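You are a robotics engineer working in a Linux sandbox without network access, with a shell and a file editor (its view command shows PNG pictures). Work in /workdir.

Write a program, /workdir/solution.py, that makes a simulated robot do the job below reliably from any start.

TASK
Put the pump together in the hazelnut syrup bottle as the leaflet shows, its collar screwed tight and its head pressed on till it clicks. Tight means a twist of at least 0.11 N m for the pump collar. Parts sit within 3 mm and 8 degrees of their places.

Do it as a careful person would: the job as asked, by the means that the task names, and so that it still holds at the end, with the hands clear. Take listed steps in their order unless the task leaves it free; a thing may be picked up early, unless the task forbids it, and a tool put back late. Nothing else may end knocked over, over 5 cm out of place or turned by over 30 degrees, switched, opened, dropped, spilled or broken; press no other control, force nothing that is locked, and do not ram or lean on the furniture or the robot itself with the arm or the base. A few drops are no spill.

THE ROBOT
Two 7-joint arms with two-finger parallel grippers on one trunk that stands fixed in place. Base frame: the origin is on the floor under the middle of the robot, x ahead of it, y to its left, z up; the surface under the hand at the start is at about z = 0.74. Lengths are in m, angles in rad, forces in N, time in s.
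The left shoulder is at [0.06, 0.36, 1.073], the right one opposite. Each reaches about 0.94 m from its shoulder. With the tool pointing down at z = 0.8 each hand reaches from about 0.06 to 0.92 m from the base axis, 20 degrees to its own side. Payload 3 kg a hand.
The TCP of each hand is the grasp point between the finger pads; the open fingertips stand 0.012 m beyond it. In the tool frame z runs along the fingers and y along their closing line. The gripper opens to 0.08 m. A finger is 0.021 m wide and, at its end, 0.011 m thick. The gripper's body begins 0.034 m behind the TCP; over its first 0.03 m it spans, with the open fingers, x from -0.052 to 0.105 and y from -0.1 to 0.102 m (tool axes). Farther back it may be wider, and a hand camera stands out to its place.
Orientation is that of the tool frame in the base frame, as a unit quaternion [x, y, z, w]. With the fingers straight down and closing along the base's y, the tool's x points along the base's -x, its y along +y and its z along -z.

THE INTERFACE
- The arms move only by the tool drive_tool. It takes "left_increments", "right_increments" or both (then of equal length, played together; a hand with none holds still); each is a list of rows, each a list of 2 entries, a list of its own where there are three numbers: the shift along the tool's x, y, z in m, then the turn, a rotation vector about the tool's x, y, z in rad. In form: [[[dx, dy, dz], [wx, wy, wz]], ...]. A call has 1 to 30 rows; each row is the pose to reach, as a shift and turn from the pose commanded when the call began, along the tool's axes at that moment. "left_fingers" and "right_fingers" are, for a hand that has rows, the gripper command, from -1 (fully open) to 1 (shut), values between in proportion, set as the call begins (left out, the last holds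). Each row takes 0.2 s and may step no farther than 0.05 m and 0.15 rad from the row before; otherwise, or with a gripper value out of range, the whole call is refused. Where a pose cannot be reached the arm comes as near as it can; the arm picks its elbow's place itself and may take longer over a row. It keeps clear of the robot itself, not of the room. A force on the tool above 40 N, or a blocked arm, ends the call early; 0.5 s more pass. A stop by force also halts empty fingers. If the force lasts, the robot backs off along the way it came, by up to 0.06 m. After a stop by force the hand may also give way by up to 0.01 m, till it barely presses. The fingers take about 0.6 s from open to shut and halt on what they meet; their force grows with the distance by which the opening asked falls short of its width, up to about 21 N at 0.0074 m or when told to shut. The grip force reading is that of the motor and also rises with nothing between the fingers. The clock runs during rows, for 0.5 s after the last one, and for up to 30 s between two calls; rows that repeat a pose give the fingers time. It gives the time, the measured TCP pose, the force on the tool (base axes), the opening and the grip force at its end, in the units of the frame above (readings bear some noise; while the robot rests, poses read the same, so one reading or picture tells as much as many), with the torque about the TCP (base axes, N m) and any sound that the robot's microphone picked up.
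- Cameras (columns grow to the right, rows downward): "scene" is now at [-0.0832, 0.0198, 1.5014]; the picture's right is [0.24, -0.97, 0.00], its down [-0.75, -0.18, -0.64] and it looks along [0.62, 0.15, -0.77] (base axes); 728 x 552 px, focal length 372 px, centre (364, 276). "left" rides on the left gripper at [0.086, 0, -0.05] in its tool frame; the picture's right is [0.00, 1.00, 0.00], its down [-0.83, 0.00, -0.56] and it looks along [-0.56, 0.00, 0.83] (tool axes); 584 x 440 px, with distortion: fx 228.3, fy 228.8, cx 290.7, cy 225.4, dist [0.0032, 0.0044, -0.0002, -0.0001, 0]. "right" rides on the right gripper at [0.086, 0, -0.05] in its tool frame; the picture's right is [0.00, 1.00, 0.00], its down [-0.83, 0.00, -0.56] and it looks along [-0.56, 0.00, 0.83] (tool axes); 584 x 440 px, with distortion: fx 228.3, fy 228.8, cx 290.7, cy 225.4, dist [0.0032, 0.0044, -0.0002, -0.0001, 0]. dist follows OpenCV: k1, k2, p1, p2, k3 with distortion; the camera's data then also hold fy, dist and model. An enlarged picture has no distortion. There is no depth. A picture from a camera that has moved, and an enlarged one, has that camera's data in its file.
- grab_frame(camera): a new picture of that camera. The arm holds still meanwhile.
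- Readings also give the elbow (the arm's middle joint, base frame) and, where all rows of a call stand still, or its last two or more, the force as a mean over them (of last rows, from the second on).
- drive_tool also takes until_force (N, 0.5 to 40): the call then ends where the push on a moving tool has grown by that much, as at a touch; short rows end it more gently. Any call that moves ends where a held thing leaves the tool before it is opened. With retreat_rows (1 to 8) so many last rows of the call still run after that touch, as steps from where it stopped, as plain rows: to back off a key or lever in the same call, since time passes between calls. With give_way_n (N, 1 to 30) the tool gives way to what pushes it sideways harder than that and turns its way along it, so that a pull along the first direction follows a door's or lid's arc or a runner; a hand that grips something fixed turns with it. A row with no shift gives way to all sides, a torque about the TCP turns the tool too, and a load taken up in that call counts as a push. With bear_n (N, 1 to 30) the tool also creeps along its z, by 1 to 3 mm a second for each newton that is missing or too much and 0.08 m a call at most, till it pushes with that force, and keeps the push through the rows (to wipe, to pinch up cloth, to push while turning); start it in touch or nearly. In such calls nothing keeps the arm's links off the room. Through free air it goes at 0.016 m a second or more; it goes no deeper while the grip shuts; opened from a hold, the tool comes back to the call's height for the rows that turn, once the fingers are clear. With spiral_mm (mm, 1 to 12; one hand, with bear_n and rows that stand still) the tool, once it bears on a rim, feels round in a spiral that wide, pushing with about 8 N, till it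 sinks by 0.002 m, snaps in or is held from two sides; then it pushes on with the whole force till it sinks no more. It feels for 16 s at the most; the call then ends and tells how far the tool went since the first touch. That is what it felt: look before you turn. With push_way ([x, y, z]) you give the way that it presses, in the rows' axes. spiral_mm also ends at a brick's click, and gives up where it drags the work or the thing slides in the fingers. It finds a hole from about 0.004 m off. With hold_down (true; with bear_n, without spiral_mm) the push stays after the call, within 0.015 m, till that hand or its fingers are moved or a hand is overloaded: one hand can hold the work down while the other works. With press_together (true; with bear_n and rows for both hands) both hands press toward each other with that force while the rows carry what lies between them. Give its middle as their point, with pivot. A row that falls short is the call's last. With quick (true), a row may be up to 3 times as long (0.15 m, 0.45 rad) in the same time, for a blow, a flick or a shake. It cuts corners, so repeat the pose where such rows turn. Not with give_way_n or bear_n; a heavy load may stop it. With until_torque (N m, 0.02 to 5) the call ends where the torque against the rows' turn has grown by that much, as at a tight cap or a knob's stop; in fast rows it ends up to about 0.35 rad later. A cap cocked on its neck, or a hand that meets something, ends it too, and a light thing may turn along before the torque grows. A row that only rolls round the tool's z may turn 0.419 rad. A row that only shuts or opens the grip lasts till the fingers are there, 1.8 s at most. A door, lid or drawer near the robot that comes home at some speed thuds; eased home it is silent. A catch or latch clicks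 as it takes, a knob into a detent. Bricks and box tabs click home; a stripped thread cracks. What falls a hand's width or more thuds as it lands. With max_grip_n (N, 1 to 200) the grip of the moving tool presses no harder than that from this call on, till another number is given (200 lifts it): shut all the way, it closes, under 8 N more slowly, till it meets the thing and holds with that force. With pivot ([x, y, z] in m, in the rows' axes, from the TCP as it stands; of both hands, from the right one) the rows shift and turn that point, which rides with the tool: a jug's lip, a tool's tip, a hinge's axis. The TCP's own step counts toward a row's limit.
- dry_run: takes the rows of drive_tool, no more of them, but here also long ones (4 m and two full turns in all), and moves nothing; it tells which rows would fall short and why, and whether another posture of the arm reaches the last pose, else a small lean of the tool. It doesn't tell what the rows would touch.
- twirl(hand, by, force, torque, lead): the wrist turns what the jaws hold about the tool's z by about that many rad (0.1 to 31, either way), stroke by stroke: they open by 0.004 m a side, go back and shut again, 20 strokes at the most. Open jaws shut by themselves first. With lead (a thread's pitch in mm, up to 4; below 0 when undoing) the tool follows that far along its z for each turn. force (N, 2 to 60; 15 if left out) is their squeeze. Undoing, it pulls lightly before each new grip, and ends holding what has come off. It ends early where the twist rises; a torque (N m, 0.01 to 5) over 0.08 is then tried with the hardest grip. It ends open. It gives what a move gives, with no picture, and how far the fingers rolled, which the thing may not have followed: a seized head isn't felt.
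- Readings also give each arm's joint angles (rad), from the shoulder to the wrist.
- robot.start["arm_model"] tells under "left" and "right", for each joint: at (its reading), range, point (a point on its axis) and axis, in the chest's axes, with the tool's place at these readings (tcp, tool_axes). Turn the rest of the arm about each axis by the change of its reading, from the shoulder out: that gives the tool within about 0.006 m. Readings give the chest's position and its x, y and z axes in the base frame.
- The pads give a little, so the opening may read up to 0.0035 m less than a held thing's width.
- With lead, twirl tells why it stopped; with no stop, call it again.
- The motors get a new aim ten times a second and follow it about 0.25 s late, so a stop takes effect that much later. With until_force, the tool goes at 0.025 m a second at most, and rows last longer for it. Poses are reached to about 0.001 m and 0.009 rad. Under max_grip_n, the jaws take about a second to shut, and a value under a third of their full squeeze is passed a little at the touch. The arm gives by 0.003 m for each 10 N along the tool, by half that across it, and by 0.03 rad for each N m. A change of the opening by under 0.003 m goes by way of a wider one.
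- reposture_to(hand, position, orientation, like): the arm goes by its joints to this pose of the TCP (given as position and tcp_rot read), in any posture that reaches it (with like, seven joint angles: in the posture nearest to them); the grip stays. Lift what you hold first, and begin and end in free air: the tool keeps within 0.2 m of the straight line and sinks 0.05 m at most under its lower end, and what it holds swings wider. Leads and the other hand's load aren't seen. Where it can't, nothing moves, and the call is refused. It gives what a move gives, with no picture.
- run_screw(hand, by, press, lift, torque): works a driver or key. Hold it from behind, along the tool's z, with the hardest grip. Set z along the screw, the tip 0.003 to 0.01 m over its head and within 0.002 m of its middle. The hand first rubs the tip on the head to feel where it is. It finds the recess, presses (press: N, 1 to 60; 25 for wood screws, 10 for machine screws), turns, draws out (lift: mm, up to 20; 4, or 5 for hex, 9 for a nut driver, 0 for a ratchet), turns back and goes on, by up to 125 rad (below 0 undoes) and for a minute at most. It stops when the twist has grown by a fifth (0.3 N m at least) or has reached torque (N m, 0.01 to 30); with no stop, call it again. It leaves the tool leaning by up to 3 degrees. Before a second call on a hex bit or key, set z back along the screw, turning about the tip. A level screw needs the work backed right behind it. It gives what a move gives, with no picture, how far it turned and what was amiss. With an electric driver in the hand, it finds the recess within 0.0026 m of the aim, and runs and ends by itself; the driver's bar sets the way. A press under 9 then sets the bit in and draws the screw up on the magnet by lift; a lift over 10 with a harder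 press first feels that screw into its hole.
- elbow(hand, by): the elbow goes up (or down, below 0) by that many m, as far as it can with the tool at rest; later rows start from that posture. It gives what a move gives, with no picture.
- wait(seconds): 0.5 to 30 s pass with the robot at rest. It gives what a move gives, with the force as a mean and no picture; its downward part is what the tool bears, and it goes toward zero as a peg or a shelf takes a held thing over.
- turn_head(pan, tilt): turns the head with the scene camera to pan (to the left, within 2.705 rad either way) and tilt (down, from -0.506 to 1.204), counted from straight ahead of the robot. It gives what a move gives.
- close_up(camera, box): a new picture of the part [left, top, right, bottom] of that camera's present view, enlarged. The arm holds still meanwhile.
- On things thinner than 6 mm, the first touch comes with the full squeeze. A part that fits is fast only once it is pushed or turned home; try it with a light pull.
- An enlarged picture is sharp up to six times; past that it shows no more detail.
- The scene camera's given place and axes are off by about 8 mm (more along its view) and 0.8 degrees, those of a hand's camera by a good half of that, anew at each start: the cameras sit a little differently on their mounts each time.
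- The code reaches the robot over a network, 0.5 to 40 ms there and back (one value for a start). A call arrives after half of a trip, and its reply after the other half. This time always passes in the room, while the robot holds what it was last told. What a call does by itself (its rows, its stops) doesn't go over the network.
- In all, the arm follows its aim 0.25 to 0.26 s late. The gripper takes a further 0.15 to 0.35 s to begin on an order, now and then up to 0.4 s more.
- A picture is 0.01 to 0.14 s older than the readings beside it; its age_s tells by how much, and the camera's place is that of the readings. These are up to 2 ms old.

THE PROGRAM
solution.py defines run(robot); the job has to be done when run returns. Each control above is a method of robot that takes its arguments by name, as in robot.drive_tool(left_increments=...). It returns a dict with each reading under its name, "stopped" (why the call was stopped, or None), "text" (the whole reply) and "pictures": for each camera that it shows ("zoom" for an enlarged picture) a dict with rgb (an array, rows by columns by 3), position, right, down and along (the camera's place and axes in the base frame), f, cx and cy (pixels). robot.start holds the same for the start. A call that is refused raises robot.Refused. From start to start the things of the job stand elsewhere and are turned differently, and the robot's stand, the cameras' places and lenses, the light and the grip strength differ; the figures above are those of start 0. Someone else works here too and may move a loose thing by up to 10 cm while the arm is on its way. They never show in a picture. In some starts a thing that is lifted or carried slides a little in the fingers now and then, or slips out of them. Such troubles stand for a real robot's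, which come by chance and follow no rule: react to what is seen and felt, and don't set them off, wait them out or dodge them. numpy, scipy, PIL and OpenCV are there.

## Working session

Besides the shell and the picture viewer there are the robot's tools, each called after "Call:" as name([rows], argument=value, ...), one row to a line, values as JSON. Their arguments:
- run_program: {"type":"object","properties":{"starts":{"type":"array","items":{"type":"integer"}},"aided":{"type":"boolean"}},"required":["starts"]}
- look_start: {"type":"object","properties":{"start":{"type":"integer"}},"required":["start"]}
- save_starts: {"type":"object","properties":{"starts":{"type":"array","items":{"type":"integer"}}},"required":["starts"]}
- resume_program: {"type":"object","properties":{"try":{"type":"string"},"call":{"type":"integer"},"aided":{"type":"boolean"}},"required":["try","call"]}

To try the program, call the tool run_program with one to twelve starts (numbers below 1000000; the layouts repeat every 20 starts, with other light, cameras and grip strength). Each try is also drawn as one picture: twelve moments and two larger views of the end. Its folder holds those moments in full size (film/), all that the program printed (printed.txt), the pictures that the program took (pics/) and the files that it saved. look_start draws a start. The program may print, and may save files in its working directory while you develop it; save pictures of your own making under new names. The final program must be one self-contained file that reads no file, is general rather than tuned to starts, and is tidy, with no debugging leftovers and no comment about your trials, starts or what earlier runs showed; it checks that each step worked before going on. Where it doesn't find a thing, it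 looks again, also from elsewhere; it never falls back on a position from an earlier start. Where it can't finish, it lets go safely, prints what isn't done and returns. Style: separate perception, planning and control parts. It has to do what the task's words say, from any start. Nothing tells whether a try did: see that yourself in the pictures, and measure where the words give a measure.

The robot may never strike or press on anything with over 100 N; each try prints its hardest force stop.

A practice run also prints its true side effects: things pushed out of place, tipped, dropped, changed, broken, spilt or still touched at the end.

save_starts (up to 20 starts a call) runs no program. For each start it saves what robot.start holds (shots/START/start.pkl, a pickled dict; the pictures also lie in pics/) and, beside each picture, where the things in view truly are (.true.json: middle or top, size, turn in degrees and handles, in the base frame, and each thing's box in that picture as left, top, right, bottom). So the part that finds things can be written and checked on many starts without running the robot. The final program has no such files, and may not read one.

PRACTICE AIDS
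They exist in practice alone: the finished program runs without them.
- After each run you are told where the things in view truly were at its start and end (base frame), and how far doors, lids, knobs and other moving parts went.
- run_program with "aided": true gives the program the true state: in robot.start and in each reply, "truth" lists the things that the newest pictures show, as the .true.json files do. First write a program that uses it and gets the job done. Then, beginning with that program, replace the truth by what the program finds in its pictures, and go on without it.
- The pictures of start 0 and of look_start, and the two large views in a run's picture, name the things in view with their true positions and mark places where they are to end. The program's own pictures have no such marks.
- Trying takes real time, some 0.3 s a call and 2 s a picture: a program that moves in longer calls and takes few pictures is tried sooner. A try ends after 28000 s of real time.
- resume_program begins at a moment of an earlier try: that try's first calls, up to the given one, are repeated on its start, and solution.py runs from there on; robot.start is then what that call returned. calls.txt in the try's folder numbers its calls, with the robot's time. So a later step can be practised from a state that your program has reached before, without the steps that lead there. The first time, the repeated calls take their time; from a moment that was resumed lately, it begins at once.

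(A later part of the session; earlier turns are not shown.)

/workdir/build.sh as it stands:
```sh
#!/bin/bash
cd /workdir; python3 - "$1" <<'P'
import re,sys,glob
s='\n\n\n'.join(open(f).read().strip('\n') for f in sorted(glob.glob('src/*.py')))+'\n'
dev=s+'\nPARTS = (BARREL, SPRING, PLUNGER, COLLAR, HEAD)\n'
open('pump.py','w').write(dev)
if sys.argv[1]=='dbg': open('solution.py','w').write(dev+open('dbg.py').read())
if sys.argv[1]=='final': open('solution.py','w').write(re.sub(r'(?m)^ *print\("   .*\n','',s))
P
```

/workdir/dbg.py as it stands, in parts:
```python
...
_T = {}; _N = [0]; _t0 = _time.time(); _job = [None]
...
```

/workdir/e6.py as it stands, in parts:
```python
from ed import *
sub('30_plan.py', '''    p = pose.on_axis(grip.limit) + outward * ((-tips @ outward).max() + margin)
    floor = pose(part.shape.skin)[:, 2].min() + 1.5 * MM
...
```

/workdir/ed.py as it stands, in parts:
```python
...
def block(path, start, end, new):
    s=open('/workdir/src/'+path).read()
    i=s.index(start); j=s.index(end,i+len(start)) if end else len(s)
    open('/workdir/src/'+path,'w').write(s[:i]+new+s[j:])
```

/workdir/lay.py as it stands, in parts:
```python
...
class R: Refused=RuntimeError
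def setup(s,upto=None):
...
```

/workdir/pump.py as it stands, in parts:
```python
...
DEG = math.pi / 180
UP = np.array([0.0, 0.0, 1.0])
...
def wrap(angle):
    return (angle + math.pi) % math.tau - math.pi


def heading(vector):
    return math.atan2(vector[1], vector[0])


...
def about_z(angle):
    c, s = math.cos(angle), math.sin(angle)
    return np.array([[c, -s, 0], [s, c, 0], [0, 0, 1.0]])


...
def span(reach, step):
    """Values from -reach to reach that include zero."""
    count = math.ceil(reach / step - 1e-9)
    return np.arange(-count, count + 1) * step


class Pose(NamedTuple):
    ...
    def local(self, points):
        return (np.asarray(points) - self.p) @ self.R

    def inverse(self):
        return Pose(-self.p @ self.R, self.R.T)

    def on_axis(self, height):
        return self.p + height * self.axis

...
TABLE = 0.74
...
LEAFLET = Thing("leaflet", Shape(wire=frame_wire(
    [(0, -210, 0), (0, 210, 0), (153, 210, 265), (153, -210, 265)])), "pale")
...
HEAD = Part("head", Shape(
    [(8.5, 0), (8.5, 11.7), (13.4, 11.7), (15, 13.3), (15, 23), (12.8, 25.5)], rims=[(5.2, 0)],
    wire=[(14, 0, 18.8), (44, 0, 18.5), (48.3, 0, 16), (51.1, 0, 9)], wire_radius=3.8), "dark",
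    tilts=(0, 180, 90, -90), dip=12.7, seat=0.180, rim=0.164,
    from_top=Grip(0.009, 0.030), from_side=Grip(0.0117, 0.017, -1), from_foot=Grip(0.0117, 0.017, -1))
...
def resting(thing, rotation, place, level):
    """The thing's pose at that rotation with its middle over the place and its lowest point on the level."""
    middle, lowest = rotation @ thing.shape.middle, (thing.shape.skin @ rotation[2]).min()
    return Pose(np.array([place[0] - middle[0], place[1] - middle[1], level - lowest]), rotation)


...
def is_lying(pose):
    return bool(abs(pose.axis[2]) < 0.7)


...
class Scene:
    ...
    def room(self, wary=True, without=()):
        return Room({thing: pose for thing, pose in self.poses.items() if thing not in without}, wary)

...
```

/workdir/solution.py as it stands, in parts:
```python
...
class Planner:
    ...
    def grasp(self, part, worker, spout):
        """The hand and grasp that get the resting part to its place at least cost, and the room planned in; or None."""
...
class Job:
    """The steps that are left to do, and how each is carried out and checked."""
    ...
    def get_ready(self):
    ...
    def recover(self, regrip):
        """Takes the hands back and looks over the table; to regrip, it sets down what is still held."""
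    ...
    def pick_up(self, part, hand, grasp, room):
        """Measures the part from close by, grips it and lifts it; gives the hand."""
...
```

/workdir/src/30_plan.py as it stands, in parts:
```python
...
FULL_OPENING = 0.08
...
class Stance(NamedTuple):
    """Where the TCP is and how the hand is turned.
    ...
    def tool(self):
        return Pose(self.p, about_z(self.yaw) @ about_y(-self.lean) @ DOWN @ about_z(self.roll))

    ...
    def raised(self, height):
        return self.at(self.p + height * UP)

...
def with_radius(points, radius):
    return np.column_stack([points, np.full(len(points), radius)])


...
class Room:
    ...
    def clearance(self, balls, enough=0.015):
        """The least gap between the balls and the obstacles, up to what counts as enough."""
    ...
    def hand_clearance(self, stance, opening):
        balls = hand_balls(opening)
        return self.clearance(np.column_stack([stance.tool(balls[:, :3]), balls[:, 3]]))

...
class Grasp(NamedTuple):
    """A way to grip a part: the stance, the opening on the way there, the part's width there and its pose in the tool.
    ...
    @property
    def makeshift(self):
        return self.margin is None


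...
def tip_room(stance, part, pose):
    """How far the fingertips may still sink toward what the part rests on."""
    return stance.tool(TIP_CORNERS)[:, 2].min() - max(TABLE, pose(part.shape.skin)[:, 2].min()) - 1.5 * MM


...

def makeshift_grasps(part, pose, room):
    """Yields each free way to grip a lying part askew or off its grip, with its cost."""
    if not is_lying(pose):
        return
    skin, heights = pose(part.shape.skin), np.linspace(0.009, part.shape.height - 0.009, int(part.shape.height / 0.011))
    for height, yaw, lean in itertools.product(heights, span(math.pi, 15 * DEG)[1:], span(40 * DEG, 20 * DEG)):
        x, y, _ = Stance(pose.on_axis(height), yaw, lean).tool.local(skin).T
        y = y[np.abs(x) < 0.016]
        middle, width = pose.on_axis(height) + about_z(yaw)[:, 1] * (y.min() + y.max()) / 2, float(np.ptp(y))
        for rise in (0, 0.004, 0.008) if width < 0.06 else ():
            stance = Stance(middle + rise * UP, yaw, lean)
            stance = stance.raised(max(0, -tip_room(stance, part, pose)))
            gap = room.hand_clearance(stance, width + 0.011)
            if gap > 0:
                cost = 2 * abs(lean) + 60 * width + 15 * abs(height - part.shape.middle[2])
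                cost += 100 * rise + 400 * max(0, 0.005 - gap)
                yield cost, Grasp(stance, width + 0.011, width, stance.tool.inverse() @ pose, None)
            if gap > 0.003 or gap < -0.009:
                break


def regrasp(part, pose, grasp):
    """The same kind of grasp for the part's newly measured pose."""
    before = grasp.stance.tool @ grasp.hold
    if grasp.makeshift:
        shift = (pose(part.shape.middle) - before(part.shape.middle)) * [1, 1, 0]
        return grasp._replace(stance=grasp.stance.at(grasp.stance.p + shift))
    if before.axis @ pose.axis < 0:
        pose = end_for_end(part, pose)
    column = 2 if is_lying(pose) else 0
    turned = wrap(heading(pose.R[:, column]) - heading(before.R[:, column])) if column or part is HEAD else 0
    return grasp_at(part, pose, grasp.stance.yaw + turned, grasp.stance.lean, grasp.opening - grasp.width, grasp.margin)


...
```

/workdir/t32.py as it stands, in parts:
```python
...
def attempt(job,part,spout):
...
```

```bash
cd /workdir; cat dbg.py ed.py; grep -n "def find_hold" -A48 src/25_find.py; grep -n "def resting" -A12 src/*.py; grep -n "def span" -A6 src/00_base.py
```

```text
# ---------------- development hooks (not part of the final program) ----------------
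import time as _time
np.set_printoptions(precision=2, suppress=True, linewidth=200)
_T = {}; _N = [0]; _t0 = _time.time(); _job = [None]
_NAMES = {BOTTLE: 'hazelnut syrup bottle', STAND: 'drying stand', BARREL: 'pump barrel', SPRING: 'pump spring', PLUNGER: 'pump plunger', COLLAR: 'pump collar', HEAD: 'pump head'}
class _Spy:
    def __init__(s, robot): s._r = robot; s.start = robot.start; s.Refused = robot.Refused; s.n = 0; s.t = 0
    def __getattr__(s, k):
        f = getattr(s._r, k)
        def g(**a):
            r = f(**a); s.n += 1; s.t = r.get('time_s', getattr(s, 't', 0))
            for t in r.get('truth') or []: _T[t['name']] = dict(t, n=s.n)
            h = [l for l in r['text'].split('\n') if 'heard' in l]
            if k == 'reposture_to': print('      [%d] reposture' % s.n, r.get('left_joint angles'), r.get('right_joint angles'))
            if h: print('      [%d]' % s.n, h)
            if r.get('stopped'): print('      [%d] stopped:' % s.n, r['stopped'][:90])
            return r
        return g
def _err(thing, pose):
    t = _T.get(_NAMES.get(thing))
    if not t or t['n'] < _job[0].spy.n - 1: return 'at %s' % (pose.p * 1000).round(1)
    lo, hi = thing.shape.skin.min(0), thing.shape.skin.max(0)
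    c = pose((lo + hi) / 2)
    if thing is HEAD: c = pose((0.0195, 0, 0.0127))
    w = _job[0].worker; e = about_z(-w.stance.yaw) @ (c - t['centre']) * 1000
    extra = ' dyaw %.1f' % (wrap(heading(pose.R[:, 0]) - t['yaw'] * DEG + math.pi / 2) / DEG) if thing is HEAD else ''
    if thing is BOTTLE: extra = ' yaw %s collar %s' % (t['yaw'], [_T[k][f] for k in ('pump collar',) if k in _T for f in ('centre', 'yaw')] if COLLAR in _job[0].scene.fitted else '')
    return 'err %s tilt %.1f/%s true %s%s' % (e.round(1), pose.tilt / DEG, t['tilt'], t['centre'], extra)
def _save(view, items, tag):
    im = cv2.resize(view.rgb, None, fx=1.5, fy=1.5, interpolation=cv2.INTER_CUBIC)
    for shape, pose, screens in items:
        for u, v in (view.project(outline(view, shape, pose, 0.8 * MM, screens)[0]) + 0.5) * 1.5 - 0.5:
            if abs(u) < 1e4 and abs(v) < 1e4: cv2.circle(im, (int(round(u)), int(round(v))), 1, (255, 255, 0), -1)
    cv2.imwrite('dbg_%04d_%s.jpg' % (_job[0].spy.n, tag), im[::-1, ::-1, ::-1], [1, 80])
_track, _find_hold, _identify = track, find_hold, identify
_quiet = [False]
import pickle as _pickle
def _keep(kind, view, *args):
    v = {k: getattr(view, k) for k in ('size', 'focal', 'centre', 'distortion', 'opening')}
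    v.update(rgb=cv2.imencode('.png', view.rgb)[1], tool=tuple(view.tool), camera=tuple(view.camera))
    with open('looks.pkl', 'ab') as f: _pickle.dump((kind, _job[0].spy.n, v, args, {k: t for k, t in _T.items() if t['n'] >= _job[0].spy.n - 1}), f)
_SHAPES = {t.shape: t.name for t in SEARCH_ORDER}
def track(view, thing, pose, screens, reach, *a, **k):
    m = _track(view, thing, pose, screens, reach, *a, **k)
    if not _quiet[0]:
        print('    [%d] track %s su %.2f vi %.2f moved %s %s' % (_job[0].spy.n, thing.name, m.support, m.visible, (m.pose.p - pose.p) * 1000, _err(thing, m.pose)))
        _save(view, [(thing.shape, m.pose, screens)], thing.name.split()[-1])
        _keep('track', view, thing.name, tuple(pose), [(_SHAPES[s], tuple(p)) for s, p in screens], reach, a, k)
    return m
def find_hold(view, part, hold, screens):
    m = _find_hold(view, part, hold, screens); hand = [h for h in _job[0].hands if h.part][0]
    print('    [%d] hold %s su %.2f vi %.2f moved %s pitch %.1f w %.1f %s' % (_job[0].spy.n, part.name, m.support, m.visible, (m.pose.p - hold.p) * 1000, wrap(upright_lean(m.pose) - upright_lean(hold)) / DEG, hand.width * 1000, _err(part, hand.tool @ m.pose)))
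    _save(view, [(part.shape, m.pose, screens)], 'hold'); _keep('hold', view, part.name, tuple(hold), tuple(hand.tool))
    return m
def identify(views, thing, point, known):
    _quiet[0] = True; c, p = _identify(views, thing, point, known); _quiet[0] = False
    print('    [%d] identify %s near %s credit %.2f %s' % (_job[0].spy.n, thing.name, point[:2] * 1000, c, _err(thing, p) if p else ''))
    return c, p
def _wrap(name, show=None, cls=Job):
    f = getattr(cls, name)
    def g(self, *a, **k):
        spy = _job[0].spy
        print('  [%d t=%.0f real=%.0f] %s %s' % (spy.n, getattr(spy, 't', 0), _time.time() - _t0, name, [getattr(x, 'name', getattr(x, 'side', '')) for x in a]))
        r = f(self, *a, **k)
        if show: print('     ->', show(r))
        return r
    setattr(cls, name, g)
_wrap('grasp', lambda r: r and '%s p %s yaw %.0f lean %.0f open %.0f margin %.0f' % (r[0].side, r[1].stance.p * 1000, r[1].stance.yaw / DEG, r[1].stance.lean / DEG, r[1].opening * 1000, (r[1].margin or -1) * 1000), Planner)
for _n in ('insert', 'hand_over', 'set_down', 'recover', 'confirm_seat', 'screw_down', 'find_label', 'adjust_head', 'finish', 'make_room', 'shift_bottle', 'inspect'): _wrap(_n)
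_THINGS = {t.name: t for t in SEARCH_ORDER}
_STATE = None
def _dump(job):
    T = lambda p: None if p is None else tuple(p)
    st = dict(poses={t.name: tuple(p) for t, p in job.scene.poses.items()}, fitted=[t.name for t in job.scene.fitted], worker=job.worker.side,
              released=job.released and job.released.name, clicked=job.clicked, spout=job.spout, left=len(job.steps),
              start={k: v for k, v in job.spy.start.items() if k not in ('pictures', 'truth', 'text')},
              lens={h.side: dict(h.lens, rgb=h.lens['rgb'].shape) for h in job.hands},
              hands=[dict(stance=tuple(h.stance), mount=tuple(h.mount), stated_mount=tuple(h.stated_mount), ready_joints=h.ready_joints, part=h.part and h.part.name, hold=T(h.hold)) for h in job.hands],
              readings={k: v for k, v in job.hands[0].readings.items() if k not in ('pictures', 'truth')})
    with open('states.pkl', 'ab') as f: _pickle.dump((job.spy.n, st), f)
def _load(spy, n, st):
    P = lambda p: None if p is None else Pose(*p)
    spy.n = n; spy.start = dict(st['start'], pictures={k: dict(v, rgb=np.zeros(v['rgb'], np.uint8)) for k, v in st['lens'].items()})
    job = Job(spy); job.scene.poses = {_THINGS[k]: Pose(*p) for k, p in st['poses'].items()}; job.scene.fitted = [_THINGS[k] for k in st['fitted']]
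    job.worker = job.hands[st['worker'] == 'right']; job.released = _THINGS.get(st['released']); job.clicked = st['clicked']; job.spout = st['spout']
    job.steps = job.steps[-st['left']:]; job.hands[0].readings.update(st['readings'])
    for h, d in zip(job.hands, st['hands']):
        h.stance = Stance(*d['stance']); h.mount = P(d['mount']); h.stated_mount = P(d['stated_mount']); h.ready_joints = d['ready_joints']; h.part = _THINGS.get(d['part']); h.hold = P(d['hold'])
    return job
def _stateful(name):
    f = getattr(Job, name)
    def g(self, *a, **k):
        _dump(self); print('  <state %d>' % self.spy.n); return f(self, *a, **k)
    setattr(Job, name, g)
for _n in ('install', 'screw_down', 'line_up_head', 'recover'): _stateful(_n)
def run(robot):
    import traceback
    spy = _Spy(robot); job = _job[0] = _load(spy, *_STATE) if _STATE else Job(spy); job.spy = spy
    try:
        if _STATE and _RECOVER: job.recover(False)
        job.carry_out()
    except Exception:
        print(traceback.format_exc())
    job.finish()
    print('.' + ' ' * 2600 + '.')
_straighten = Hand.straighten
def _straighten2(self, room, *a, **k):
    print('  <straighten %d>' % _job[0].spy.n, self.side, self.joints, self.stance.p, np.array(self.stance[1:]) / DEG); _dump(_job[0])
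    return _straighten(self, room, *a, **k)
Hand.straighten = _straighten2
_travel1 = Hand.travel
def _travel2(self, goal, room, *a, **k):
    try: return _travel1(self, goal, room, *a, **k)
    except Exception as e:
        print('  <travel failed>', self.side, goal.p, np.array(goal[1:]) / DEG, 'joints', self.joints, e); raise
Hand.travel = _travel2
def sub(path, old, new, count=1):
    s=open('/workdir/src/'+path).read()
    assert s.count(old)>=1, 'missing in %s: %s'%(path,old[:60])
    assert count!=1 or s.count(old)==1, 'several in %s: %s'%(path,old[:60])
    open('/workdir/src/'+path,'w').write(s.replace(old,new))
def block(path, start, end, new):
    s=open('/workdir/src/'+path).read()
    i=s.index(start); j=s.index(end,i+len(start)) if end else len(s)
    open('/workdir/src/'+path,'w').write(s[:i]+new+s[j:])
222:def find_hold(view, part, hold, screens):
223-    """Fits the part in the fingers, near the hold that is expected; the frame of view and screens is the tool's."""
224-    near = lattice(span(2 * MM, MM), 0, span(2 * MM, MM), 0, span(3 * DEG, 3 * DEG), 0)
225-    far = lattice(span(9 * MM, MM), 0, span(14 * MM, MM), 0, span(15 * DEG, 3 * DEG), 0)
226-    if abs(hold.axis[0]) > 0.7:
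227-        far = far[:, [2, 1, 0, 3, 4, 5]]
228-    spins = span(20 * DEG, 5 * DEG) if part is HEAD else [0]
229-    guesses = [guess @ Pose(np.zeros(3), about_z(spin)) for guess in spun(part, hold) for spin in spins]
230-    slack = np.array([1.5 * MM, 0.5 * MM, 1.5 * MM, 0.7 * DEG, 3 * DEG, 0.7 * DEG])
231-    slack[3:] += 8 * DEG * np.abs(hold.axis) * [1, 0, 1]
232-    starts = [hold] + [start for changes in (near, far)
233-                       for _, start in scan(view, part.shape, guesses, changes, 0.7 * MM, 2, screens=screens)]
234-    matches = [fit([view], part.shape, start, slack, (1.2, 0.8, 0.5, 0.4), screens) for start in starts]
235-    gripped = hold.local(np.zeros(3))[2]
236-
237-    def merit(match):
238-        slide, swing = length(match.pose.on_axis(gripped) - hold.on_axis(gripped)), length(match.pose.axis - hold.axis)
239-        spin = abs(turn_of(hold.R.T @ match.pose.R)[2]) * (part is HEAD)
240-        return match.support - 6 * slide - 0.7 * (swing + spin)
241-
242-    return max(matches, key=merit)
243-
244-
245-def shows_bore(view, barrel):
246-    """Whether the barrel's mouth is darker than its rim, which tells it from the clear neck of the empty bottle."""
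247-    rim, bore = (np.log(sample(view.smooth, view.project(barrel(radius * RING + BARREL.shape.height * UP))) + 4)
248-                 for radius in (9.9 * MM, 3 * MM))
249-    return np.median(rim) - np.median(bore) > 0.6
250-
251-
252-def label_heading(view, bottle):
253-    """The heading of the label's middle, from an upright edge between pale paper and glass; None if none shows."""
254-    angles = np.arange(360) * DEG
255-    outward = np.column_stack([np.cos(angles), np.sin(angles), 0 * angles])
256-    points = bottle.p + LABEL_RADIUS * outward[:, None] + np.linspace(*LABEL_HEIGHTS, 25)[:, None] * UP
257-    bright = np.log(sample(view.smooth, view.project(points))[..., 1] + 4)
258-    facing = (unit((view.camera.p - points[:, 0]) * [1, 1, 0]) * outward).sum(1)
259-    usable = (facing > 0.45) & view.sees(points).all(1)
260-    steps = sum(np.roll(bright, -k, 0) - np.roll(bright, k, 0) for k in (1, 3, 5)) / 3
261-    strength, middle = max((contrast.max(), contrast.argmax() * DEG + side * LABEL_HALF_ANGLE) for side in (1, -1)
262-                           for contrast in [np.percentile(side * steps, 25, axis=1) * usable])
263-    return wrap(middle) if strength > 0.22 else None
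src/25_find.py:125:def resting(thing, rotation, place, level):
src/25_find.py-126-    """The thing's pose at that rotation with its middle over the place and its lowest point on the level."""
src/25_find.py-127-    middle, lowest = rotation @ thing.shape.middle, (thing.shape.skin @ rotation[2]).min()
src/25_find.py-128-    return Pose(np.array([place[0] - middle[0], place[1] - middle[1], level - lowest]), rotation)
src/25_find.py-129-
src/25_find.py-130-
src/25_find.py-131-def stand_gap(stand, points):
src/25_find.py-132-    """How far the points lie outside the stand's plate; below zero inside."""
src/25_find.py-133-    low, high = STAND.shape.wire[:, :2].min(0), STAND.shape.wire[:, :2].max(0)
src/25_find.py-134-    local = stand.local(points)[..., :2]
src/25_find.py-135-    return np.maximum(low - local, local - high).max(-1)
src/25_find.py-136-
src/25_find.py-137-
71:def span(reach, step):
72-    """Values from -reach to reach that include zero."""
73-    count = math.ceil(reach / step - 1e-9)
74-    return np.arange(-count, count + 1) * step
75-
76-
77-class Pose(NamedTuple):
```

```bash
cd /workdir; python3 - <<'P'
from ed import *
block('30_plan.py','def makeshift_grasps','def regrasp','''def makeshift_grasps(part, pose, room):
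    """Yields each free way to grip a lying part or the standing head askew or off its grip, with its cost."""
    if is_lying(pose):
        heights = np.linspace(0.009, part.shape.height - 0.009, int(part.shape.height / 0.011))
    else:
        heights = [part.shape.middle[2]] * (part is HEAD)
    skin, yaws = pose(part.shape.skin), wrap(heading(pose.R[:, 0]) + span(math.pi, 15 * DEG)[1:])
    for height, yaw, lean in itertools.product(heights, yaws, span(40 * DEG, 20 * DEG)):
        x, y, _ = Stance(pose.on_axis(height), yaw, lean).tool.local(skin).T
        y = y[np.abs(x) < 0.016]
        middle, width = pose.on_axis(height) + about_z(yaw)[:, 1] * (y.min() + y.max()) / 2, float(np.ptp(y))
        for rise in (0, 0.004, 0.008) if width < FULL_OPENING - 0.009 else ():
            stance, opening = Stance(middle + rise * UP, yaw, lean), min(width + 0.011, FULL_OPENING)
            stance = stance.raised(max(0, -tip_room(stance, part, pose)))
            gap = room.hand_clearance(stance, opening)
            if gap > 0:
                cost = 2 * abs(lean) + 60 * width + 15 * abs(height - part.shape.middle[2])
                cost += 100 * rise + 400 * max(0, 0.005 - gap)
                yield cost, Grasp(stance, opening, width, stance.tool.inverse() @ pose, None)
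            if gap > 0.003 or gap < -0.009:
                break


''')
P
./build.sh dbg
cat > t49.py <<'P'
from t32 import *
# head standing near the leaflet, all headings
for s in (20,25,39,31):
  job,spout=setup(s,HEAD); sc=job.scene; L=sc.poses[LEAFLET]
  for y in (0.0,0.17,0.245):
    for d in (0.02,0.035,0.05):
      out=[]
      for hd in (0,30,60,75,90,105,120,150,-90,-60):
        job.planner.tried=[]
        p=L((-d if y<0.21 else 0.05,y+(d-0.02)*(y>0.21),0))
        pose=resting(HEAD,L.R@about_z((hd+180*(y<0.21)+90*(y>0.21))*DEG),p,TABLE)
        pts=pose(HEAD.shape.skin); pts[:,2]+=0.002
        if sc.room(False,[HEAD]).clearance(with_radius(pts,0))<0.002: out.append('-'); continue
        sc.poses[HEAD]=pose
        out.append(attempt(job,HEAD,spout)[:14].replace('makeshift','MS'))
      print(s,p[:2],y,d,out,flush=True)
P
OMP_NUM_THREADS=1 timeout 560 python3 t49.py 0 0
```

```text
20 [0.74  0.015] 0.0 0.02 ['ok +0.0', 'ok +0.0', 'ok +0.0', 'MS w66', 'MS w68', 'MS w66', '-', '-', 'MS w68', 'ok +0.0']
20 [0.725 0.016] 0.0 0.035 ['ok +0.0', 'ok +0.0', 'ok +0.0', 'ok +0.0', 'MS w68', 'ok +0.0', 'ok +0.0', '-', 'MS w68', 'ok +0.0']
20 [0.71  0.016] 0.0 0.05 ['ok +0.0', 'ok +0.0', 'ok +0.0', 'ok +0.0', 'ok +0.0', 'ok +0.0', 'ok +0.0', 'ok +0.0', 'ok +0.0', 'ok +0.0']
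20 [0.746 0.185] 0.17 0.02 ['ok +0.0', 'ok +0.0', 'ok +0.0', 'MS w68', 'MS w66', 'MS w49', '-', '-', 'MS w66', 'ok +0.0']
20 [0.731 0.186] 0.17 0.035 ['ok +0.0', 'ok +0.0', 'ok +0.0', 'ok +0.0', 'MS w68', 'MS w32', 'ok +0.0', '-', 'MS w68', 'ok +0.0']
20 [0.716 0.186] 0.17 0.05 ['ok +0.0', 'ok +0.0', 'ok +0.0', 'ok +0.0', 'ok +0.0', 'MS w49', 'ok +0.0', 'ok +0.0', 'ok +0.0', 'ok +0.0']
20 [0.819 0.258] 0.245 0.02 [' NONE [(0.208,', ' NONE [(0.206,', ' NONE [(0.184,', ' NONE [(0.175,', ' NONE [(0.17, ', ' NONE [(0.17, ', '-', '-', ' NONE [(0.208,', ' NONE [(0.208,']
20 [0.819 0.273] 0.245 0.035 ['ok +0.0', 'ok +0.0', 'MS w38', 'MS w49', 'MS w66', 'MS w68', 'MS w49', '-', 'MS w68', 'MS w49']
20 [0.82  0.288] 0.245 0.05 ['ok +0.0', 'ok +0.0', 'ok +0.0', 'ok +0.0', 'MS w68', 'MS w66', 'MS w49', 'ok +0.0', 'MS w68', 'MS w49']
25 [ 0.75  -0.051] 0.0 0.02 ['ok +0.0', 'ok +0.0', 'ok +0.0', 'MS w66', 'MS w68', 'MS w66', '-', '-', 'MS w68', 'ok +0.0']
25 [ 0.735 -0.053] 0.0 0.035 ['ok +0.0', 'ok +0.0', 'ok +0.0', 'MS w49', 'MS w68', 'ok +0.0', 'ok +0.0', '-', 'MS w68', 'ok +0.0']
25 [ 0.72  -0.056] 0.0 0.05 ['ok +0.0', 'ok +0.0', 'ok +0.0', 'ok +0.0', 'ok +0.0', 'ok +0.0', 'ok +0.0', 'ok +0.0', 'ok +0.0', 'ok +0.0']
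25 [0.726 0.117] 0.17 0.02 ['ok +1.5', 'ok +0.0', 'ok +1.5', 'MS w66', 'MS w68', 'MS w66', '-', '-', 'MS w66', 'ok +0.0']
25 [0.712 0.115] 0.17 0.035 ['ok +0.0', 'ok +0.0', 'ok +0.0', 'ok +1.5', 'MS w68', 'MS w66', 'MS w49', '-', 'MS w68', 'MS w49']
25 [0.697 0.113] 0.17 0.05 ['ok +0.0', 'ok +0.0', 'ok +0.0', 'ok +0.0', 'ok +0.0', 'MS w49', 'MS w32', 'ok +0.0', 'ok +0.0', 'MS w32']
25 [0.785 0.201] 0.245 0.02 [' NONE [(0.187,', ' NONE [(0.186,', ' NONE [(0.164,', 'MS w66', 'MS w68', 'MS w66', '-', '-', ' NONE [(0.187,', ' NONE [(0.187,']
25 [0.783 0.216] 0.245 0.035 ['ok +0.0', 'ok +0.0', 'MS w49', 'MS w49', 'MS w68', 'MS w66', 'MS w49', '-', 'MS w68', 'MS w49']
25 [0.781 0.231] 0.245 0.05 ['ok +0.0', 'ok +0.0', 'ok +0.0', 'ok +0.0', 'ok +0.0', 'MS w66', 'MS w49', 'ok +0.0', 'ok +0.0', 'MS w49']
39 [ 0.66  -0.042] 0.0 0.02 ['ok +0.0', 'ok +0.0', 'MS w49', 'MS w66', 'MS w68', 'MS w66', '-', '-', 'MS w68', 'ok +0.0']
39 [ 0.646 -0.046] 0.0 0.035 ['ok +0.0', 'ok +0.0', 'ok +0.0', 'MS w49', 'MS w68', 'ok +0.0', 'ok +0.0', '-', 'MS w68', 'ok +0.0']
39 [ 0.631 -0.05 ] 0.0 0.05 ['ok +0.0', 'ok +0.0', 'ok +0.0', 'ok +0.0', 'ok +0.0', 'ok +0.0', 'ok +0.0', 'ok +0.0', 'ok +0.0', 'ok +0.0']
39 [0.619 0.123] 0.17 0.02 ['ok +0.0', 'ok +0.0', 'ok +0.0', 'MS w66', 'MS w66', 'ok +0.0', '-', '-', 'MS w66', 'ok +0.0']
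39 [0.605 0.119] 0.17 0.035 ['ok +0.0', 'ok +0.0', 'ok +0.0', 'ok +0.0', 'MS w68', 'ok +0.0', 'ok +0.0', '-', 'MS w68', 'ok +0.0']
39 [0.59  0.115] 0.17 0.05 ['ok +0.0', 'ok +0.0', 'ok +0.0', 'ok +0.0', 'ok +0.0', 'ok +0.0', 'ok +0.0', 'ok +0.0', 'ok +0.0', 'ok +0.0']
39 [0.669 0.212] 0.245 0.02 [' NONE [(0.196,', ' NONE [(0.192,', ' NONE [(0.171,', 'MS w66', 'MS w68', 'MS w66', '-', '-', ' NONE [(0.196,', ' NONE [(0.196,']
39 [0.665 0.227] 0.245 0.035 ['ok +0.0', 'ok +0.0', 'MS w49', 'MS w49', 'MS w68', 'MS w66', 'MS w49', '-', 'MS w68', 'MS w49']
39 [0.662 0.241] 0.245 0.05 ['ok +0.0', 'ok +0.0', 'ok +0.0', 'ok +0.0', 'ok +0.0', 'MS w66', 'MS w49', 'ok +0.0', 'ok +0.0', 'MS w49']
31 [ 0.635 -0.037] 0.0 0.02 ['ok +0.0', 'ok +0.0', 'ok +0.0', 'MS w66', 'MS w68', 'MS w66', '-', '-', 'MS w68', 'ok +0.0']
31 [ 0.62  -0.039] 0.0 0.035 ['ok +0.0', 'ok +0.0', 'ok +0.0', 'ok +0.0', 'MS w68', 'ok +0.0', 'ok +0.0', '-', 'MS w68', 'ok +0.0']
31 [ 0.606 -0.042] 0.0 0.05 ['ok +0.0', 'ok +0.0', 'ok +0.0', 'ok +0.0', 'ok +0.0', 'ok +0.0', 'ok +0.0', 'ok +0.0', 'ok +0.0', 'ok +0.0']
31 [0.606 0.131] 0.17 0.02 ['ok +0.0', 'ok +0.0', 'ok +0.0', 'MS w66', 'MS w68', 'ok +0.0', '-', '-', 'MS w66', 'ok +0.0']
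31 [0.591 0.128] 0.17 0.035 ['ok +0.0', 'ok +0.0', 'ok +0.0', 'ok +0.0', 'MS w68', 'ok +0.0', 'ok +0.0', '-', 'MS w68', 'ok +0.0']
31 [0.576 0.125] 0.17 0.05 ['ok +0.0', 'ok +0.0', 'ok +0.0', 'ok +0.0', 'ok +0.0', 'ok +0.0', 'ok +0.0', 'ok +0.0', 'ok +0.0', 'ok +0.0']
31 [0.662 0.217] 0.245 0.02 [' NONE [(0.232,', ' NONE [(0.232,', ' NONE [(0.232,', 'MS w66', 'MS w68', 'MS w66', '-', '-', ' NONE [(0.232,', ' NONE [(0.232,']
31 [0.659 0.231] 0.245 0.035 ['ok +0.0', 'ok +0.0', 'MS w49', 'MS w49', 'MS w68', 'MS w66', 'MS w49', '-', 'MS w68', 'MS w49']
31 [0.656 0.246] 0.245 0.05 ['ok +0.0', 'ok +0.0', 'ok +0.0', 'ok +0.0', 'MS w49', 'MS w66', 'MS w49', 'ok +0.0', 'MS w49', 'MS w49']
```

```bash
cd /workdir; cat > mshift.py <<'P'

# practice harness: force makeshift grasps of the standing head
def _carry(self):
    self.get_ready()
    import random
    real = grasps
    for off, lean in [(0, 0), (15, 0), (30, 0), (45, 0), (0, 20), (30, -20), (-15, 20), (-30, 40)]:
        pose = self.scene.poses.get(HEAD)
        if pose is None or pose.tilt > 20 * DEG:
            print('HEAD not standing', pose and pose.tilt / DEG); break
        base = _mk
        def only(part, pose, room, off=off, lean=lean):
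            for c, g in base(part, pose, room):
                d = wrap(2 * (g.stance.yaw + math.pi / 2 - heading(pose.R[:, 0]))) / 2 / DEG
                if abs(d - off) < 3 and abs(g.stance.lean / DEG - lean) < 3: yield c, g
        globals()['grasps'] = lambda *a, **k: []
        globals()['makeshift_grasps'] = only
        plan = self.planner.grasp(HEAD, self.worker, None)
        if not plan: print('RESULT no plan', off, lean); continue
        try: self.pick_up(HEAD, *plan)
        except self.troubles as e: print('RESULT', off, lean, e)
        self.recover(True)
        print('RESULT truth', {k: _T['pump head'][k] for k in ('centre', 'tilt', 'yaw')})
_mk = makeshift_grasps
Job.carry_out = _carry
P
./build.sh dbg; cat mshift.py >> solution.py
```

```text
(no output)
```

Call:
run_program(starts=[24,28], aided=true)

```text
start 24: the program ran to its end; ended at 469 s after 336 calls; force stops 0; side effects: none; picture: runs/048_start24/film.png
truly, at the start (base frame, m): hazelnut syrup bottle middle [0.455, -0.155, 0.812], turned 175.0 degrees; pump barrel middle [0.53, 0.108, 0.825], turned -90.0 degrees; pump spring middle [0.483, 0.008, 0.758], turned -4.0 degrees; pump plunger middle [0.325, 0.026, 0.767], turned 144.0 degrees; pump collar middle [0.334, -0.096, 0.756], turned 15.0 degrees; pump head middle [0.621, 0.049, 0.753], turned 111.0 degrees; drying stand middle [0.53, 0.03, 0.773], turned -90.0 degrees; pump leaflet middle [0.818, -0.071, 0.873], turned -91.0 degrees; blue espresso cup middle [0.39, -0.69, 0.771], turned -85.0 degrees; green espresso cup middle [0.505, -0.685, 0.771], turned -110.0 degrees
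truly, at the end (base frame, m): hazelnut syrup bottle middle [0.455, -0.155, 0.812], turned 175.0 degrees; pump barrel middle [0.53, 0.108, 0.825], turned -90.0 degrees; pump spring middle [0.483, 0.008, 0.758], turned -4.0 degrees; pump plunger middle [0.325, 0.026, 0.767], turned 144.0 degrees; pump collar middle [0.334, -0.096, 0.756], turned 15.0 degrees; pump head middle [0.572, -0.16, 0.753], turned 45.0 degrees; bean funnel middle [0.48, 0.63, 0.873], turned -90.0 degrees; blue espresso cup middle [0.39, -0.69, 0.771], turned -85.0 degrees; worn burr middle [0.41, 0.46, 0.752], turned -70.0 degrees; green espresso cup middle [0.505, -0.685, 0.771], turned -110.0 degrees
                                                                                                                                                                                                                                                                                                                                                                                                                                                                                                                                                                                                                                                                                                                                                                                                                                                                                                                                                                                                                                                                                                                                                                                                                                                                                                                                                                                                                                                                                                                                                                                                                                                                                                                                                                               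                                                                                                                                                                                                                                                                                                                                                                                                                                                                                                                                                                                                                                                                                                                                                                                                                   .

start 28: the program ran to its end; ended at 380 s after 277 calls; force stops 0; side effects: none; picture: runs/048_start28/film.png
truly, at the start (base frame, m): hazelnut syrup bottle middle [0.531, -0.113, 0.812], turned -32.0 degrees; pump barrel middle [0.588, 0.153, 0.825], turned -98.0 degrees; pump spring middle [0.624, 0.231, 0.758], turned -178.0 degrees; pump plunger middle [0.41, 0.067, 0.767], turned 11.0 degrees; pump collar middle [0.398, 0.248, 0.756], turned -177.0 degrees; pump head middle [0.422, 0.142, 0.753], turned -40.0 degrees; pump leaflet middle [0.826, -0.077, 0.873], turned -86.0 degrees; drying stand middle [0.577, 0.075, 0.773], turned -98.0 degrees; worn burr middle [0.46, 0.51, 0.752], turned -70.0 degrees; scrap tray middle [0.61, 0.51, 0.754], turned -90.0 degrees
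truly, at the end (base frame, m): hazelnut syrup bottle middle [0.531, -0.113, 0.812], turned -32.0 degrees; pump barrel middle [0.588, 0.153, 0.825], turned -98.0 degrees; pump spring middle [0.624, 0.231, 0.758], turned -178.0 degrees; pump plunger middle [0.41, 0.067, 0.767], turned 11.0 degrees; pump collar middle [0.398, 0.248, 0.756], turned -177.0 degrees; pump head middle [0.423, -0.032, 0.753], turned -61.0 degrees; bean funnel middle [0.53, 0.68, 0.873], turned -90.0 degrees; blue espresso cup middle [0.44, -0.64, 0.771], turned -85.0 degrees; worn burr middle [0.46, 0.51, 0.752], turned -70.0 degrees; red espresso cup middle [0.43, -0.75, 0.771], turned -78.0 degrees; green espresso cup middle [0.555, -0.635, 0.771], turned -110.0 degrees
                                                                                                                                                                                                                                                                                                                                                                                                                                                                                                                                                                                                                                                                                                                                                                                                                                                                                                                                                                                                                                                                                                                                                                                                                                                                                                                                                                                                                                                                                                                                                                                                                                                                                                       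                                                                                                                                                                                                                                                                                                                                                                                                                                                                                                                                                                                                                                                                                                                                                                                                                                                                                           .
```

```bash
cd /workdir; for s in 24 28; do grep -E "RESULT|HEAD not|hold head|stopped|heard" runs/048_start$s/printed.txt | cut -c1-170; echo; done
```

```text
RESULT 0 0 the head is not where it was
RESULT truth {'centre': [0.638, -0.019, 0.753], 'tilt': 0, 'yaw': 100.0}
    [88] hold head su 0.95 vi 0.53 moved [-6.35 -0.1  -0.87] pitch 0.8 w 28.2 err [-5.3  6.   0.6] tilt 1.2/1 true [0.654, -0.031, 0.823] dyaw 25.3
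      [90] stopped: stopped in row 11 (right hand): the force on the tool changed by as much as was asked; the
RESULT 15 0 the head had to be moved to a free spot first
RESULT truth {'centre': [0.594, -0.161, 0.753], 'tilt': 0, 'yaw': 89.0}
    [126] hold head su 0.90 vi 0.56 moved [ 0.9   0.07 -1.32] pitch 4.2 w 28.5 err [-8.1  8.1  0.6] tilt 4.1/4 true [0.599, -0.156, 0.822] dyaw 34.4
      [128] stopped: stopped in row 12 (right hand): the force on the tool changed by as much as was asked; the
RESULT 30 0 the head had to be moved to a free spot first
RESULT truth {'centre': [0.594, -0.165, 0.753], 'tilt': 0, 'yaw': 86.0}
      [167] stopped: stopped in row 6 (right hand): the held thing left the tool; the commanded pose is now the
RESULT 45 0 the right hand was stopped: stopped in row 6 (right hand): the held thing left the tool; the commanded pose is now the measured one
RESULT truth {'centre': [0.596, -0.163, 0.751], 'tilt': 11, 'yaw': 87.0}
    [218] hold head su 0.40 vi 0.80 moved [-0.25  0.04  0.5 ] pitch 4.8 w 29.4 err [17.7 -5.3 -0.7] tilt 5.1/9 true [0.612, -0.176, 0.822] dyaw 29.3
      [220] stopped: stopped in row 12 (right hand): the force on the tool changed by as much as was asked; the
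RESULT 0 20 the head had to be moved to a free spot first
RESULT truth {'centre': [0.599, -0.166, 0.751], 'tilt': 11, 'yaw': 88.0}
    [270] hold head su 0.85 vi 0.63 moved [ 1.31 -0.45 -1.43] pitch 6.5 w 29.1 err [-4.4  5.   0.9] tilt 6.9/7 true [0.607, -0.166, 0.822] dyaw 23.2
      [272] stopped: stopped in row 11 (right hand): the force on the tool changed by as much as was asked; the
RESULT 30 -20 the head had to be moved to a free spot first
RESULT truth {'centre': [0.591, -0.166, 0.753], 'tilt': 0, 'yaw': 75.0}
    [311] hold head su 0.22 vi 0.94 moved [0.28 0.53 0.37] pitch 2.2 w 66.4 err [-8.8 19.  -0.8] tilt 1.3/0 true [0.591, -0.165, 0.823] dyaw 26.9
      [313] stopped: stopped in row 12 (left hand): the force on the tool changed by as much as was asked; the 
RESULT -15 20 the head had to be moved to a free spot first
RESULT truth {'centre': [0.572, -0.16, 0.753], 'tilt': 0, 'yaw': 45.0}
RESULT no plan -30 40

    [61] hold head su 0.11 vi 0.84 moved [ 2.22  0.07 -1.26] pitch -0.2 w 62.9 err [ -0.8 -17.3   3.7] tilt 1.0/6 true [0.423, 0.142, 0.82] dyaw 1.3
      [63] stopped: stopped in row 11 (left hand): the force on the tool changed by as much as was asked; the 
RESULT 0 0 the head had to be moved to a free spot first
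RESULT truth {'centre': [0.423, -0.037, 0.751], 'tilt': 11, 'yaw': -41.0}
    [111] hold head su 0.10 vi 0.97 moved [ 2.35  0.61 -1.44] pitch 1.6 w 65.5 err [ -3.  -18.2   2.4] tilt 1.9/7 true [0.422, -0.037, 0.822] dyaw -6.1
      [113] stopped: stopped in row 11 (right hand): the force on the tool changed by as much as was asked; the
RESULT 15 0 the head had to be moved to a free spot first
RESULT truth {'centre': [0.422, -0.034, 0.751], 'tilt': 11, 'yaw': -41.0}
    [161] hold head su 0.52 vi 0.94 moved [-2.34  0.39 -0.21] pitch -6.0 w 29.2 err [ 2.6 -0.4 -0.7] tilt 6.5/12 true [0.415, -0.038, 0.821] dyaw -5.2
RESULT 30 0 the head had to be moved to a free spot first
RESULT truth {'centre': [0.404, -0.045, 0.751], 'tilt': 11, 'yaw': -57.0}
    [211] hold head su 0.85 vi 0.84 moved [ 0.35 -0.07 -2.33] pitch -4.9 w 28.8 err [0.6 0.2 0.4] tilt 5.0/6 true [0.401, -0.046, 0.824] dyaw -0.5
      [213] stopped: stopped in row 11 (right hand): the force on the tool changed by as much as was asked; the
RESULT 45 0 the head had to be moved to a free spot first
RESULT truth {'centre': [0.409, -0.045, 0.753], 'tilt': 0, 'yaw': -61.0}
    [252] hold head su 0.34 vi 0.84 moved [ 0.16  0.27 -0.16] pitch 0.4 w 67.1 err [  6.8 -18.4  -0.7] tilt 1.8/1 true [0.408, -0.042, 0.822] dyaw 14.3
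      [254] stopped: stopped in row 12 (left hand): the force on the tool changed by as much as was asked; the 
RESULT 0 20 the head had to be moved to a free spot first
RESULT truth {'centre': [0.423, -0.032, 0.753], 'tilt': 0, 'yaw': -61.0}
RESULT no plan 30 -20
RESULT no plan -15 20
RESULT no plan -30 40
```

```bash
cd /workdir; cat > mshift2.py <<'P'

# practice harness: the first grasp of the standing head is a makeshift one along its spout
_real_grasps, _mk, _once = grasps, makeshift_grasps, [True]
def grasps(part, pose, *a, **k):
    return [] if part is HEAD and _once[0] and pose.tilt < 0.3 else _real_grasps(part, pose, *a, **k)
def makeshift_grasps(part, pose, room):
    for c, g in _mk(part, pose, room):
        if part is not HEAD or g.width > 0.06: yield c, g
_sd = Job.set_down
def _sd2(self, hand):
    if hand.part is HEAD: _once[0] = False
    return _sd(self, hand)
Job.set_down = _sd2
P
./build.sh dbg; cat mshift2.py >> solution.py; cat summ.py | head -40
```

```text
import sys,glob,re
for d in sorted(glob.glob('runs/%s_*'%sys.argv[1])):
    L=open(d+'/printed.txt').read().split('\n'); print('==',d)
    for l in L:
        if re.search(r'Could not|While|Not done|put together|Traceback|Error|reposture|lined|hand_over|set_down|adjust_head|rim \[',l) or 'heard' in l and 'snap' not in l or 'stopped:' in l and not re.search('as was asked|amount asked',l): print('  ',l.strip()[:150])
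        m=re.search(r'hold (\w+) su (\S+) vi \S+ moved \[(.*?)\] pitch (\S+)',l)
        if m and (max(abs(float(x)) for x in m.group(3).split())>2.5 or float(m.group(2))<0.5 or abs(float(m.group(4)))>4): print('  ',l.strip()[:150])
```

Call:
run_program(starts=[240,28,33], aided=true)

```text
start 240: the program ran to its end; ended at 576 s after 430 calls; force stops 1, the hardest at 40 N; side effects: none; picture: runs/049_start240/film.png
truly, at the start (base frame, m): hazelnut syrup bottle middle [0.44, -0.026, 0.812], turned -110.0 degrees; pump barrel middle [0.571, 0.306, 0.825], turned -70.0 degrees; pump spring middle [0.616, -0.034, 0.758], turned 75.0 degrees; pump plunger middle [0.512, 0.003, 0.767], turned -142.0 degrees; pump collar middle [0.439, 0.089, 0.756], turned 132.0 degrees; pump head middle [0.711, 0.25, 0.753], turned 1.0 degrees; drying stand middle [0.597, 0.232, 0.773], turned -70.0 degrees; blue espresso cup middle [0.49, -0.54, 0.771], turned -85.0 degrees; pump leaflet middle [0.864, 0.013, 0.873], turned -92.0 degrees; green espresso cup middle [0.605, -0.535, 0.771], turned -110.0 degrees
truly, at the end (base frame, m): hazelnut syrup bottle middle [0.442, -0.025, 0.812], turned -103.0 degrees; pump barrel middle [0.442, -0.025, 0.824], turned -43.0 degrees; pump plunger middle [0.441, -0.025, 0.906], turned -145.0 degrees; pump collar middle [0.442, -0.025, 0.887], turned 138.0 degrees; pump head middle [0.423, -0.021, 0.933], turned -104.0 degrees; blue espresso cup middle [0.49, -0.54, 0.771], turned -85.0 degrees; red espresso cup middle [0.48, -0.65, 0.771], turned -78.0 degrees; bean funnel middle [0.58, 0.78, 0.873], turned -90.0 degrees; worn burr middle [0.51, 0.61, 0.752], turned -70.0 degrees
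                                                                                                                                                                                                                                                                                                                                                                                                                                                                                                                                                                                                                                                                                                                                                                                                                                                                                                                                                                                                                                                                                                                                                                                                                                                                                                                                                                                                                                                                                                                                                                                                                                                                                                                                                                                                                                                                                                                                                                                                                                                                                                                                                                                                                                                                                                                                                                                                                                                                                                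                                                                                                  .

start 28: the program ran to its end; ended at 520 s after 413 calls; force stops 0; side effects: none; picture: runs/049_start28/film.png
truly, at the start (base frame, m): hazelnut syrup bottle middle [0.531, -0.113, 0.812], turned -32.0 degrees; pump barrel middle [0.588, 0.153, 0.825], turned -98.0 degrees; pump spring middle [0.624, 0.231, 0.758], turned -178.0 degrees; pump plunger middle [0.41, 0.067, 0.767], turned 11.0 degrees; pump collar middle [0.398, 0.248, 0.756], turned -177.0 degrees; pump head middle [0.422, 0.142, 0.753], turned -40.0 degrees; pump leaflet middle [0.826, -0.077, 0.873], turned -86.0 degrees; drying stand middle [0.577, 0.075, 0.773], turned -98.0 degrees; worn burr middle [0.46, 0.51, 0.752], turned -70.0 degrees; scrap tray middle [0.61, 0.51, 0.754], turned -90.0 degrees
truly, at the end (base frame, m): hazelnut syrup bottle middle [0.531, -0.111, 0.812], turned -25.0 degrees; pump barrel middle [0.531, -0.111, 0.824], turned -90.0 degrees; pump plunger middle [0.53, -0.112, 0.906], turned 17.0 degrees; pump collar middle [0.531, -0.111, 0.887], turned -170.0 degrees; pump head middle [0.522, -0.131, 0.932], turned -24.0 degrees; bean funnel middle [0.53, 0.68, 0.873], turned -90.0 degrees; blue espresso cup middle [0.44, -0.64, 0.771], turned -85.0 degrees; worn burr middle [0.46, 0.51, 0.752], turned -70.0 degrees; red espresso cup middle [0.43, -0.75, 0.771], turned -78.0 degrees; green espresso cup middle [0.555, -0.635, 0.771], turned -110.0 degrees
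                                                                                                                                                                                                                                                                                                                                                                                                                                                                                                                                                                                                                                                                                                                                                                                                                                                                                                                                                                                                                                                                                                                                                                                                                                                                                                                                                                                                                                                                                                                                                                                                                                                                                                                                                                                                                                                                                                                                                                                                                                                                                                                                                                                                                                                                                                                                                                                                                                                                                                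                                                                                                  .

start 33: the program ran to its end; ended at 755 s after 529 calls; force stops 0; side effects: none; picture: runs/049_start33/film.png
truly, at the start (base frame, m): hazelnut syrup bottle middle [0.375, -0.004, 0.812], turned -174.0 degrees; pump barrel middle [0.486, 0.094, 0.825], turned -88.0 degrees; pump spring middle [0.447, -0.188, 0.758], turned -150.0 degrees; pump plunger middle [0.397, -0.172, 0.767], turned -48.0 degrees; pump collar middle [0.417, 0.184, 0.756], turned 16.0 degrees; pump head middle [0.637, 0.001, 0.753], turned 134.0 degrees; pump leaflet middle [0.787, 0.012, 0.873], turned -90.0 degrees; drying stand middle [0.489, 0.016, 0.773], turned -88.0 degrees; scrap tray middle [0.56, 0.46, 0.754], turned -90.0 degrees; worn burr middle [0.41, 0.46, 0.752], turned -70.0 degrees
truly, at the end (base frame, m): hazelnut syrup bottle middle [0.376, -0.004, 0.812], turned -171.0 degrees; pump barrel middle [0.377, -0.004, 0.824], turned -85.0 degrees; pump plunger middle [0.376, -0.004, 0.906], turned -43.0 degrees; pump collar middle [0.376, -0.004, 0.888], turned 18.0 degrees; pump head middle [0.374, 0.015, 0.934], turned -172.0 degrees; bean funnel middle [0.48, 0.63, 0.873], turned -90.0 degrees; worn burr middle [0.41, 0.46, 0.752], turned -70.0 degrees; blue espresso cup middle [0.39, -0.69, 0.771], turned -85.0 degrees; green espresso cup middle [0.505, -0.685, 0.771], turned -110.0 degrees
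                                                                                                                                                                                                                                                                                                                                                                                                                                                                                                                                                                                                                                                                                                                                                                                                                                                                                                                                                                                                                                                                                                                                                                                                                                                                                                                                                                                                                                                                                                                                                                                                                                                                                                                                                                                                                                                                                                                                                                                                                                                                                                                                                                                                                                                                                                                                                                                                                                                                                                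                                                                                                  .
```

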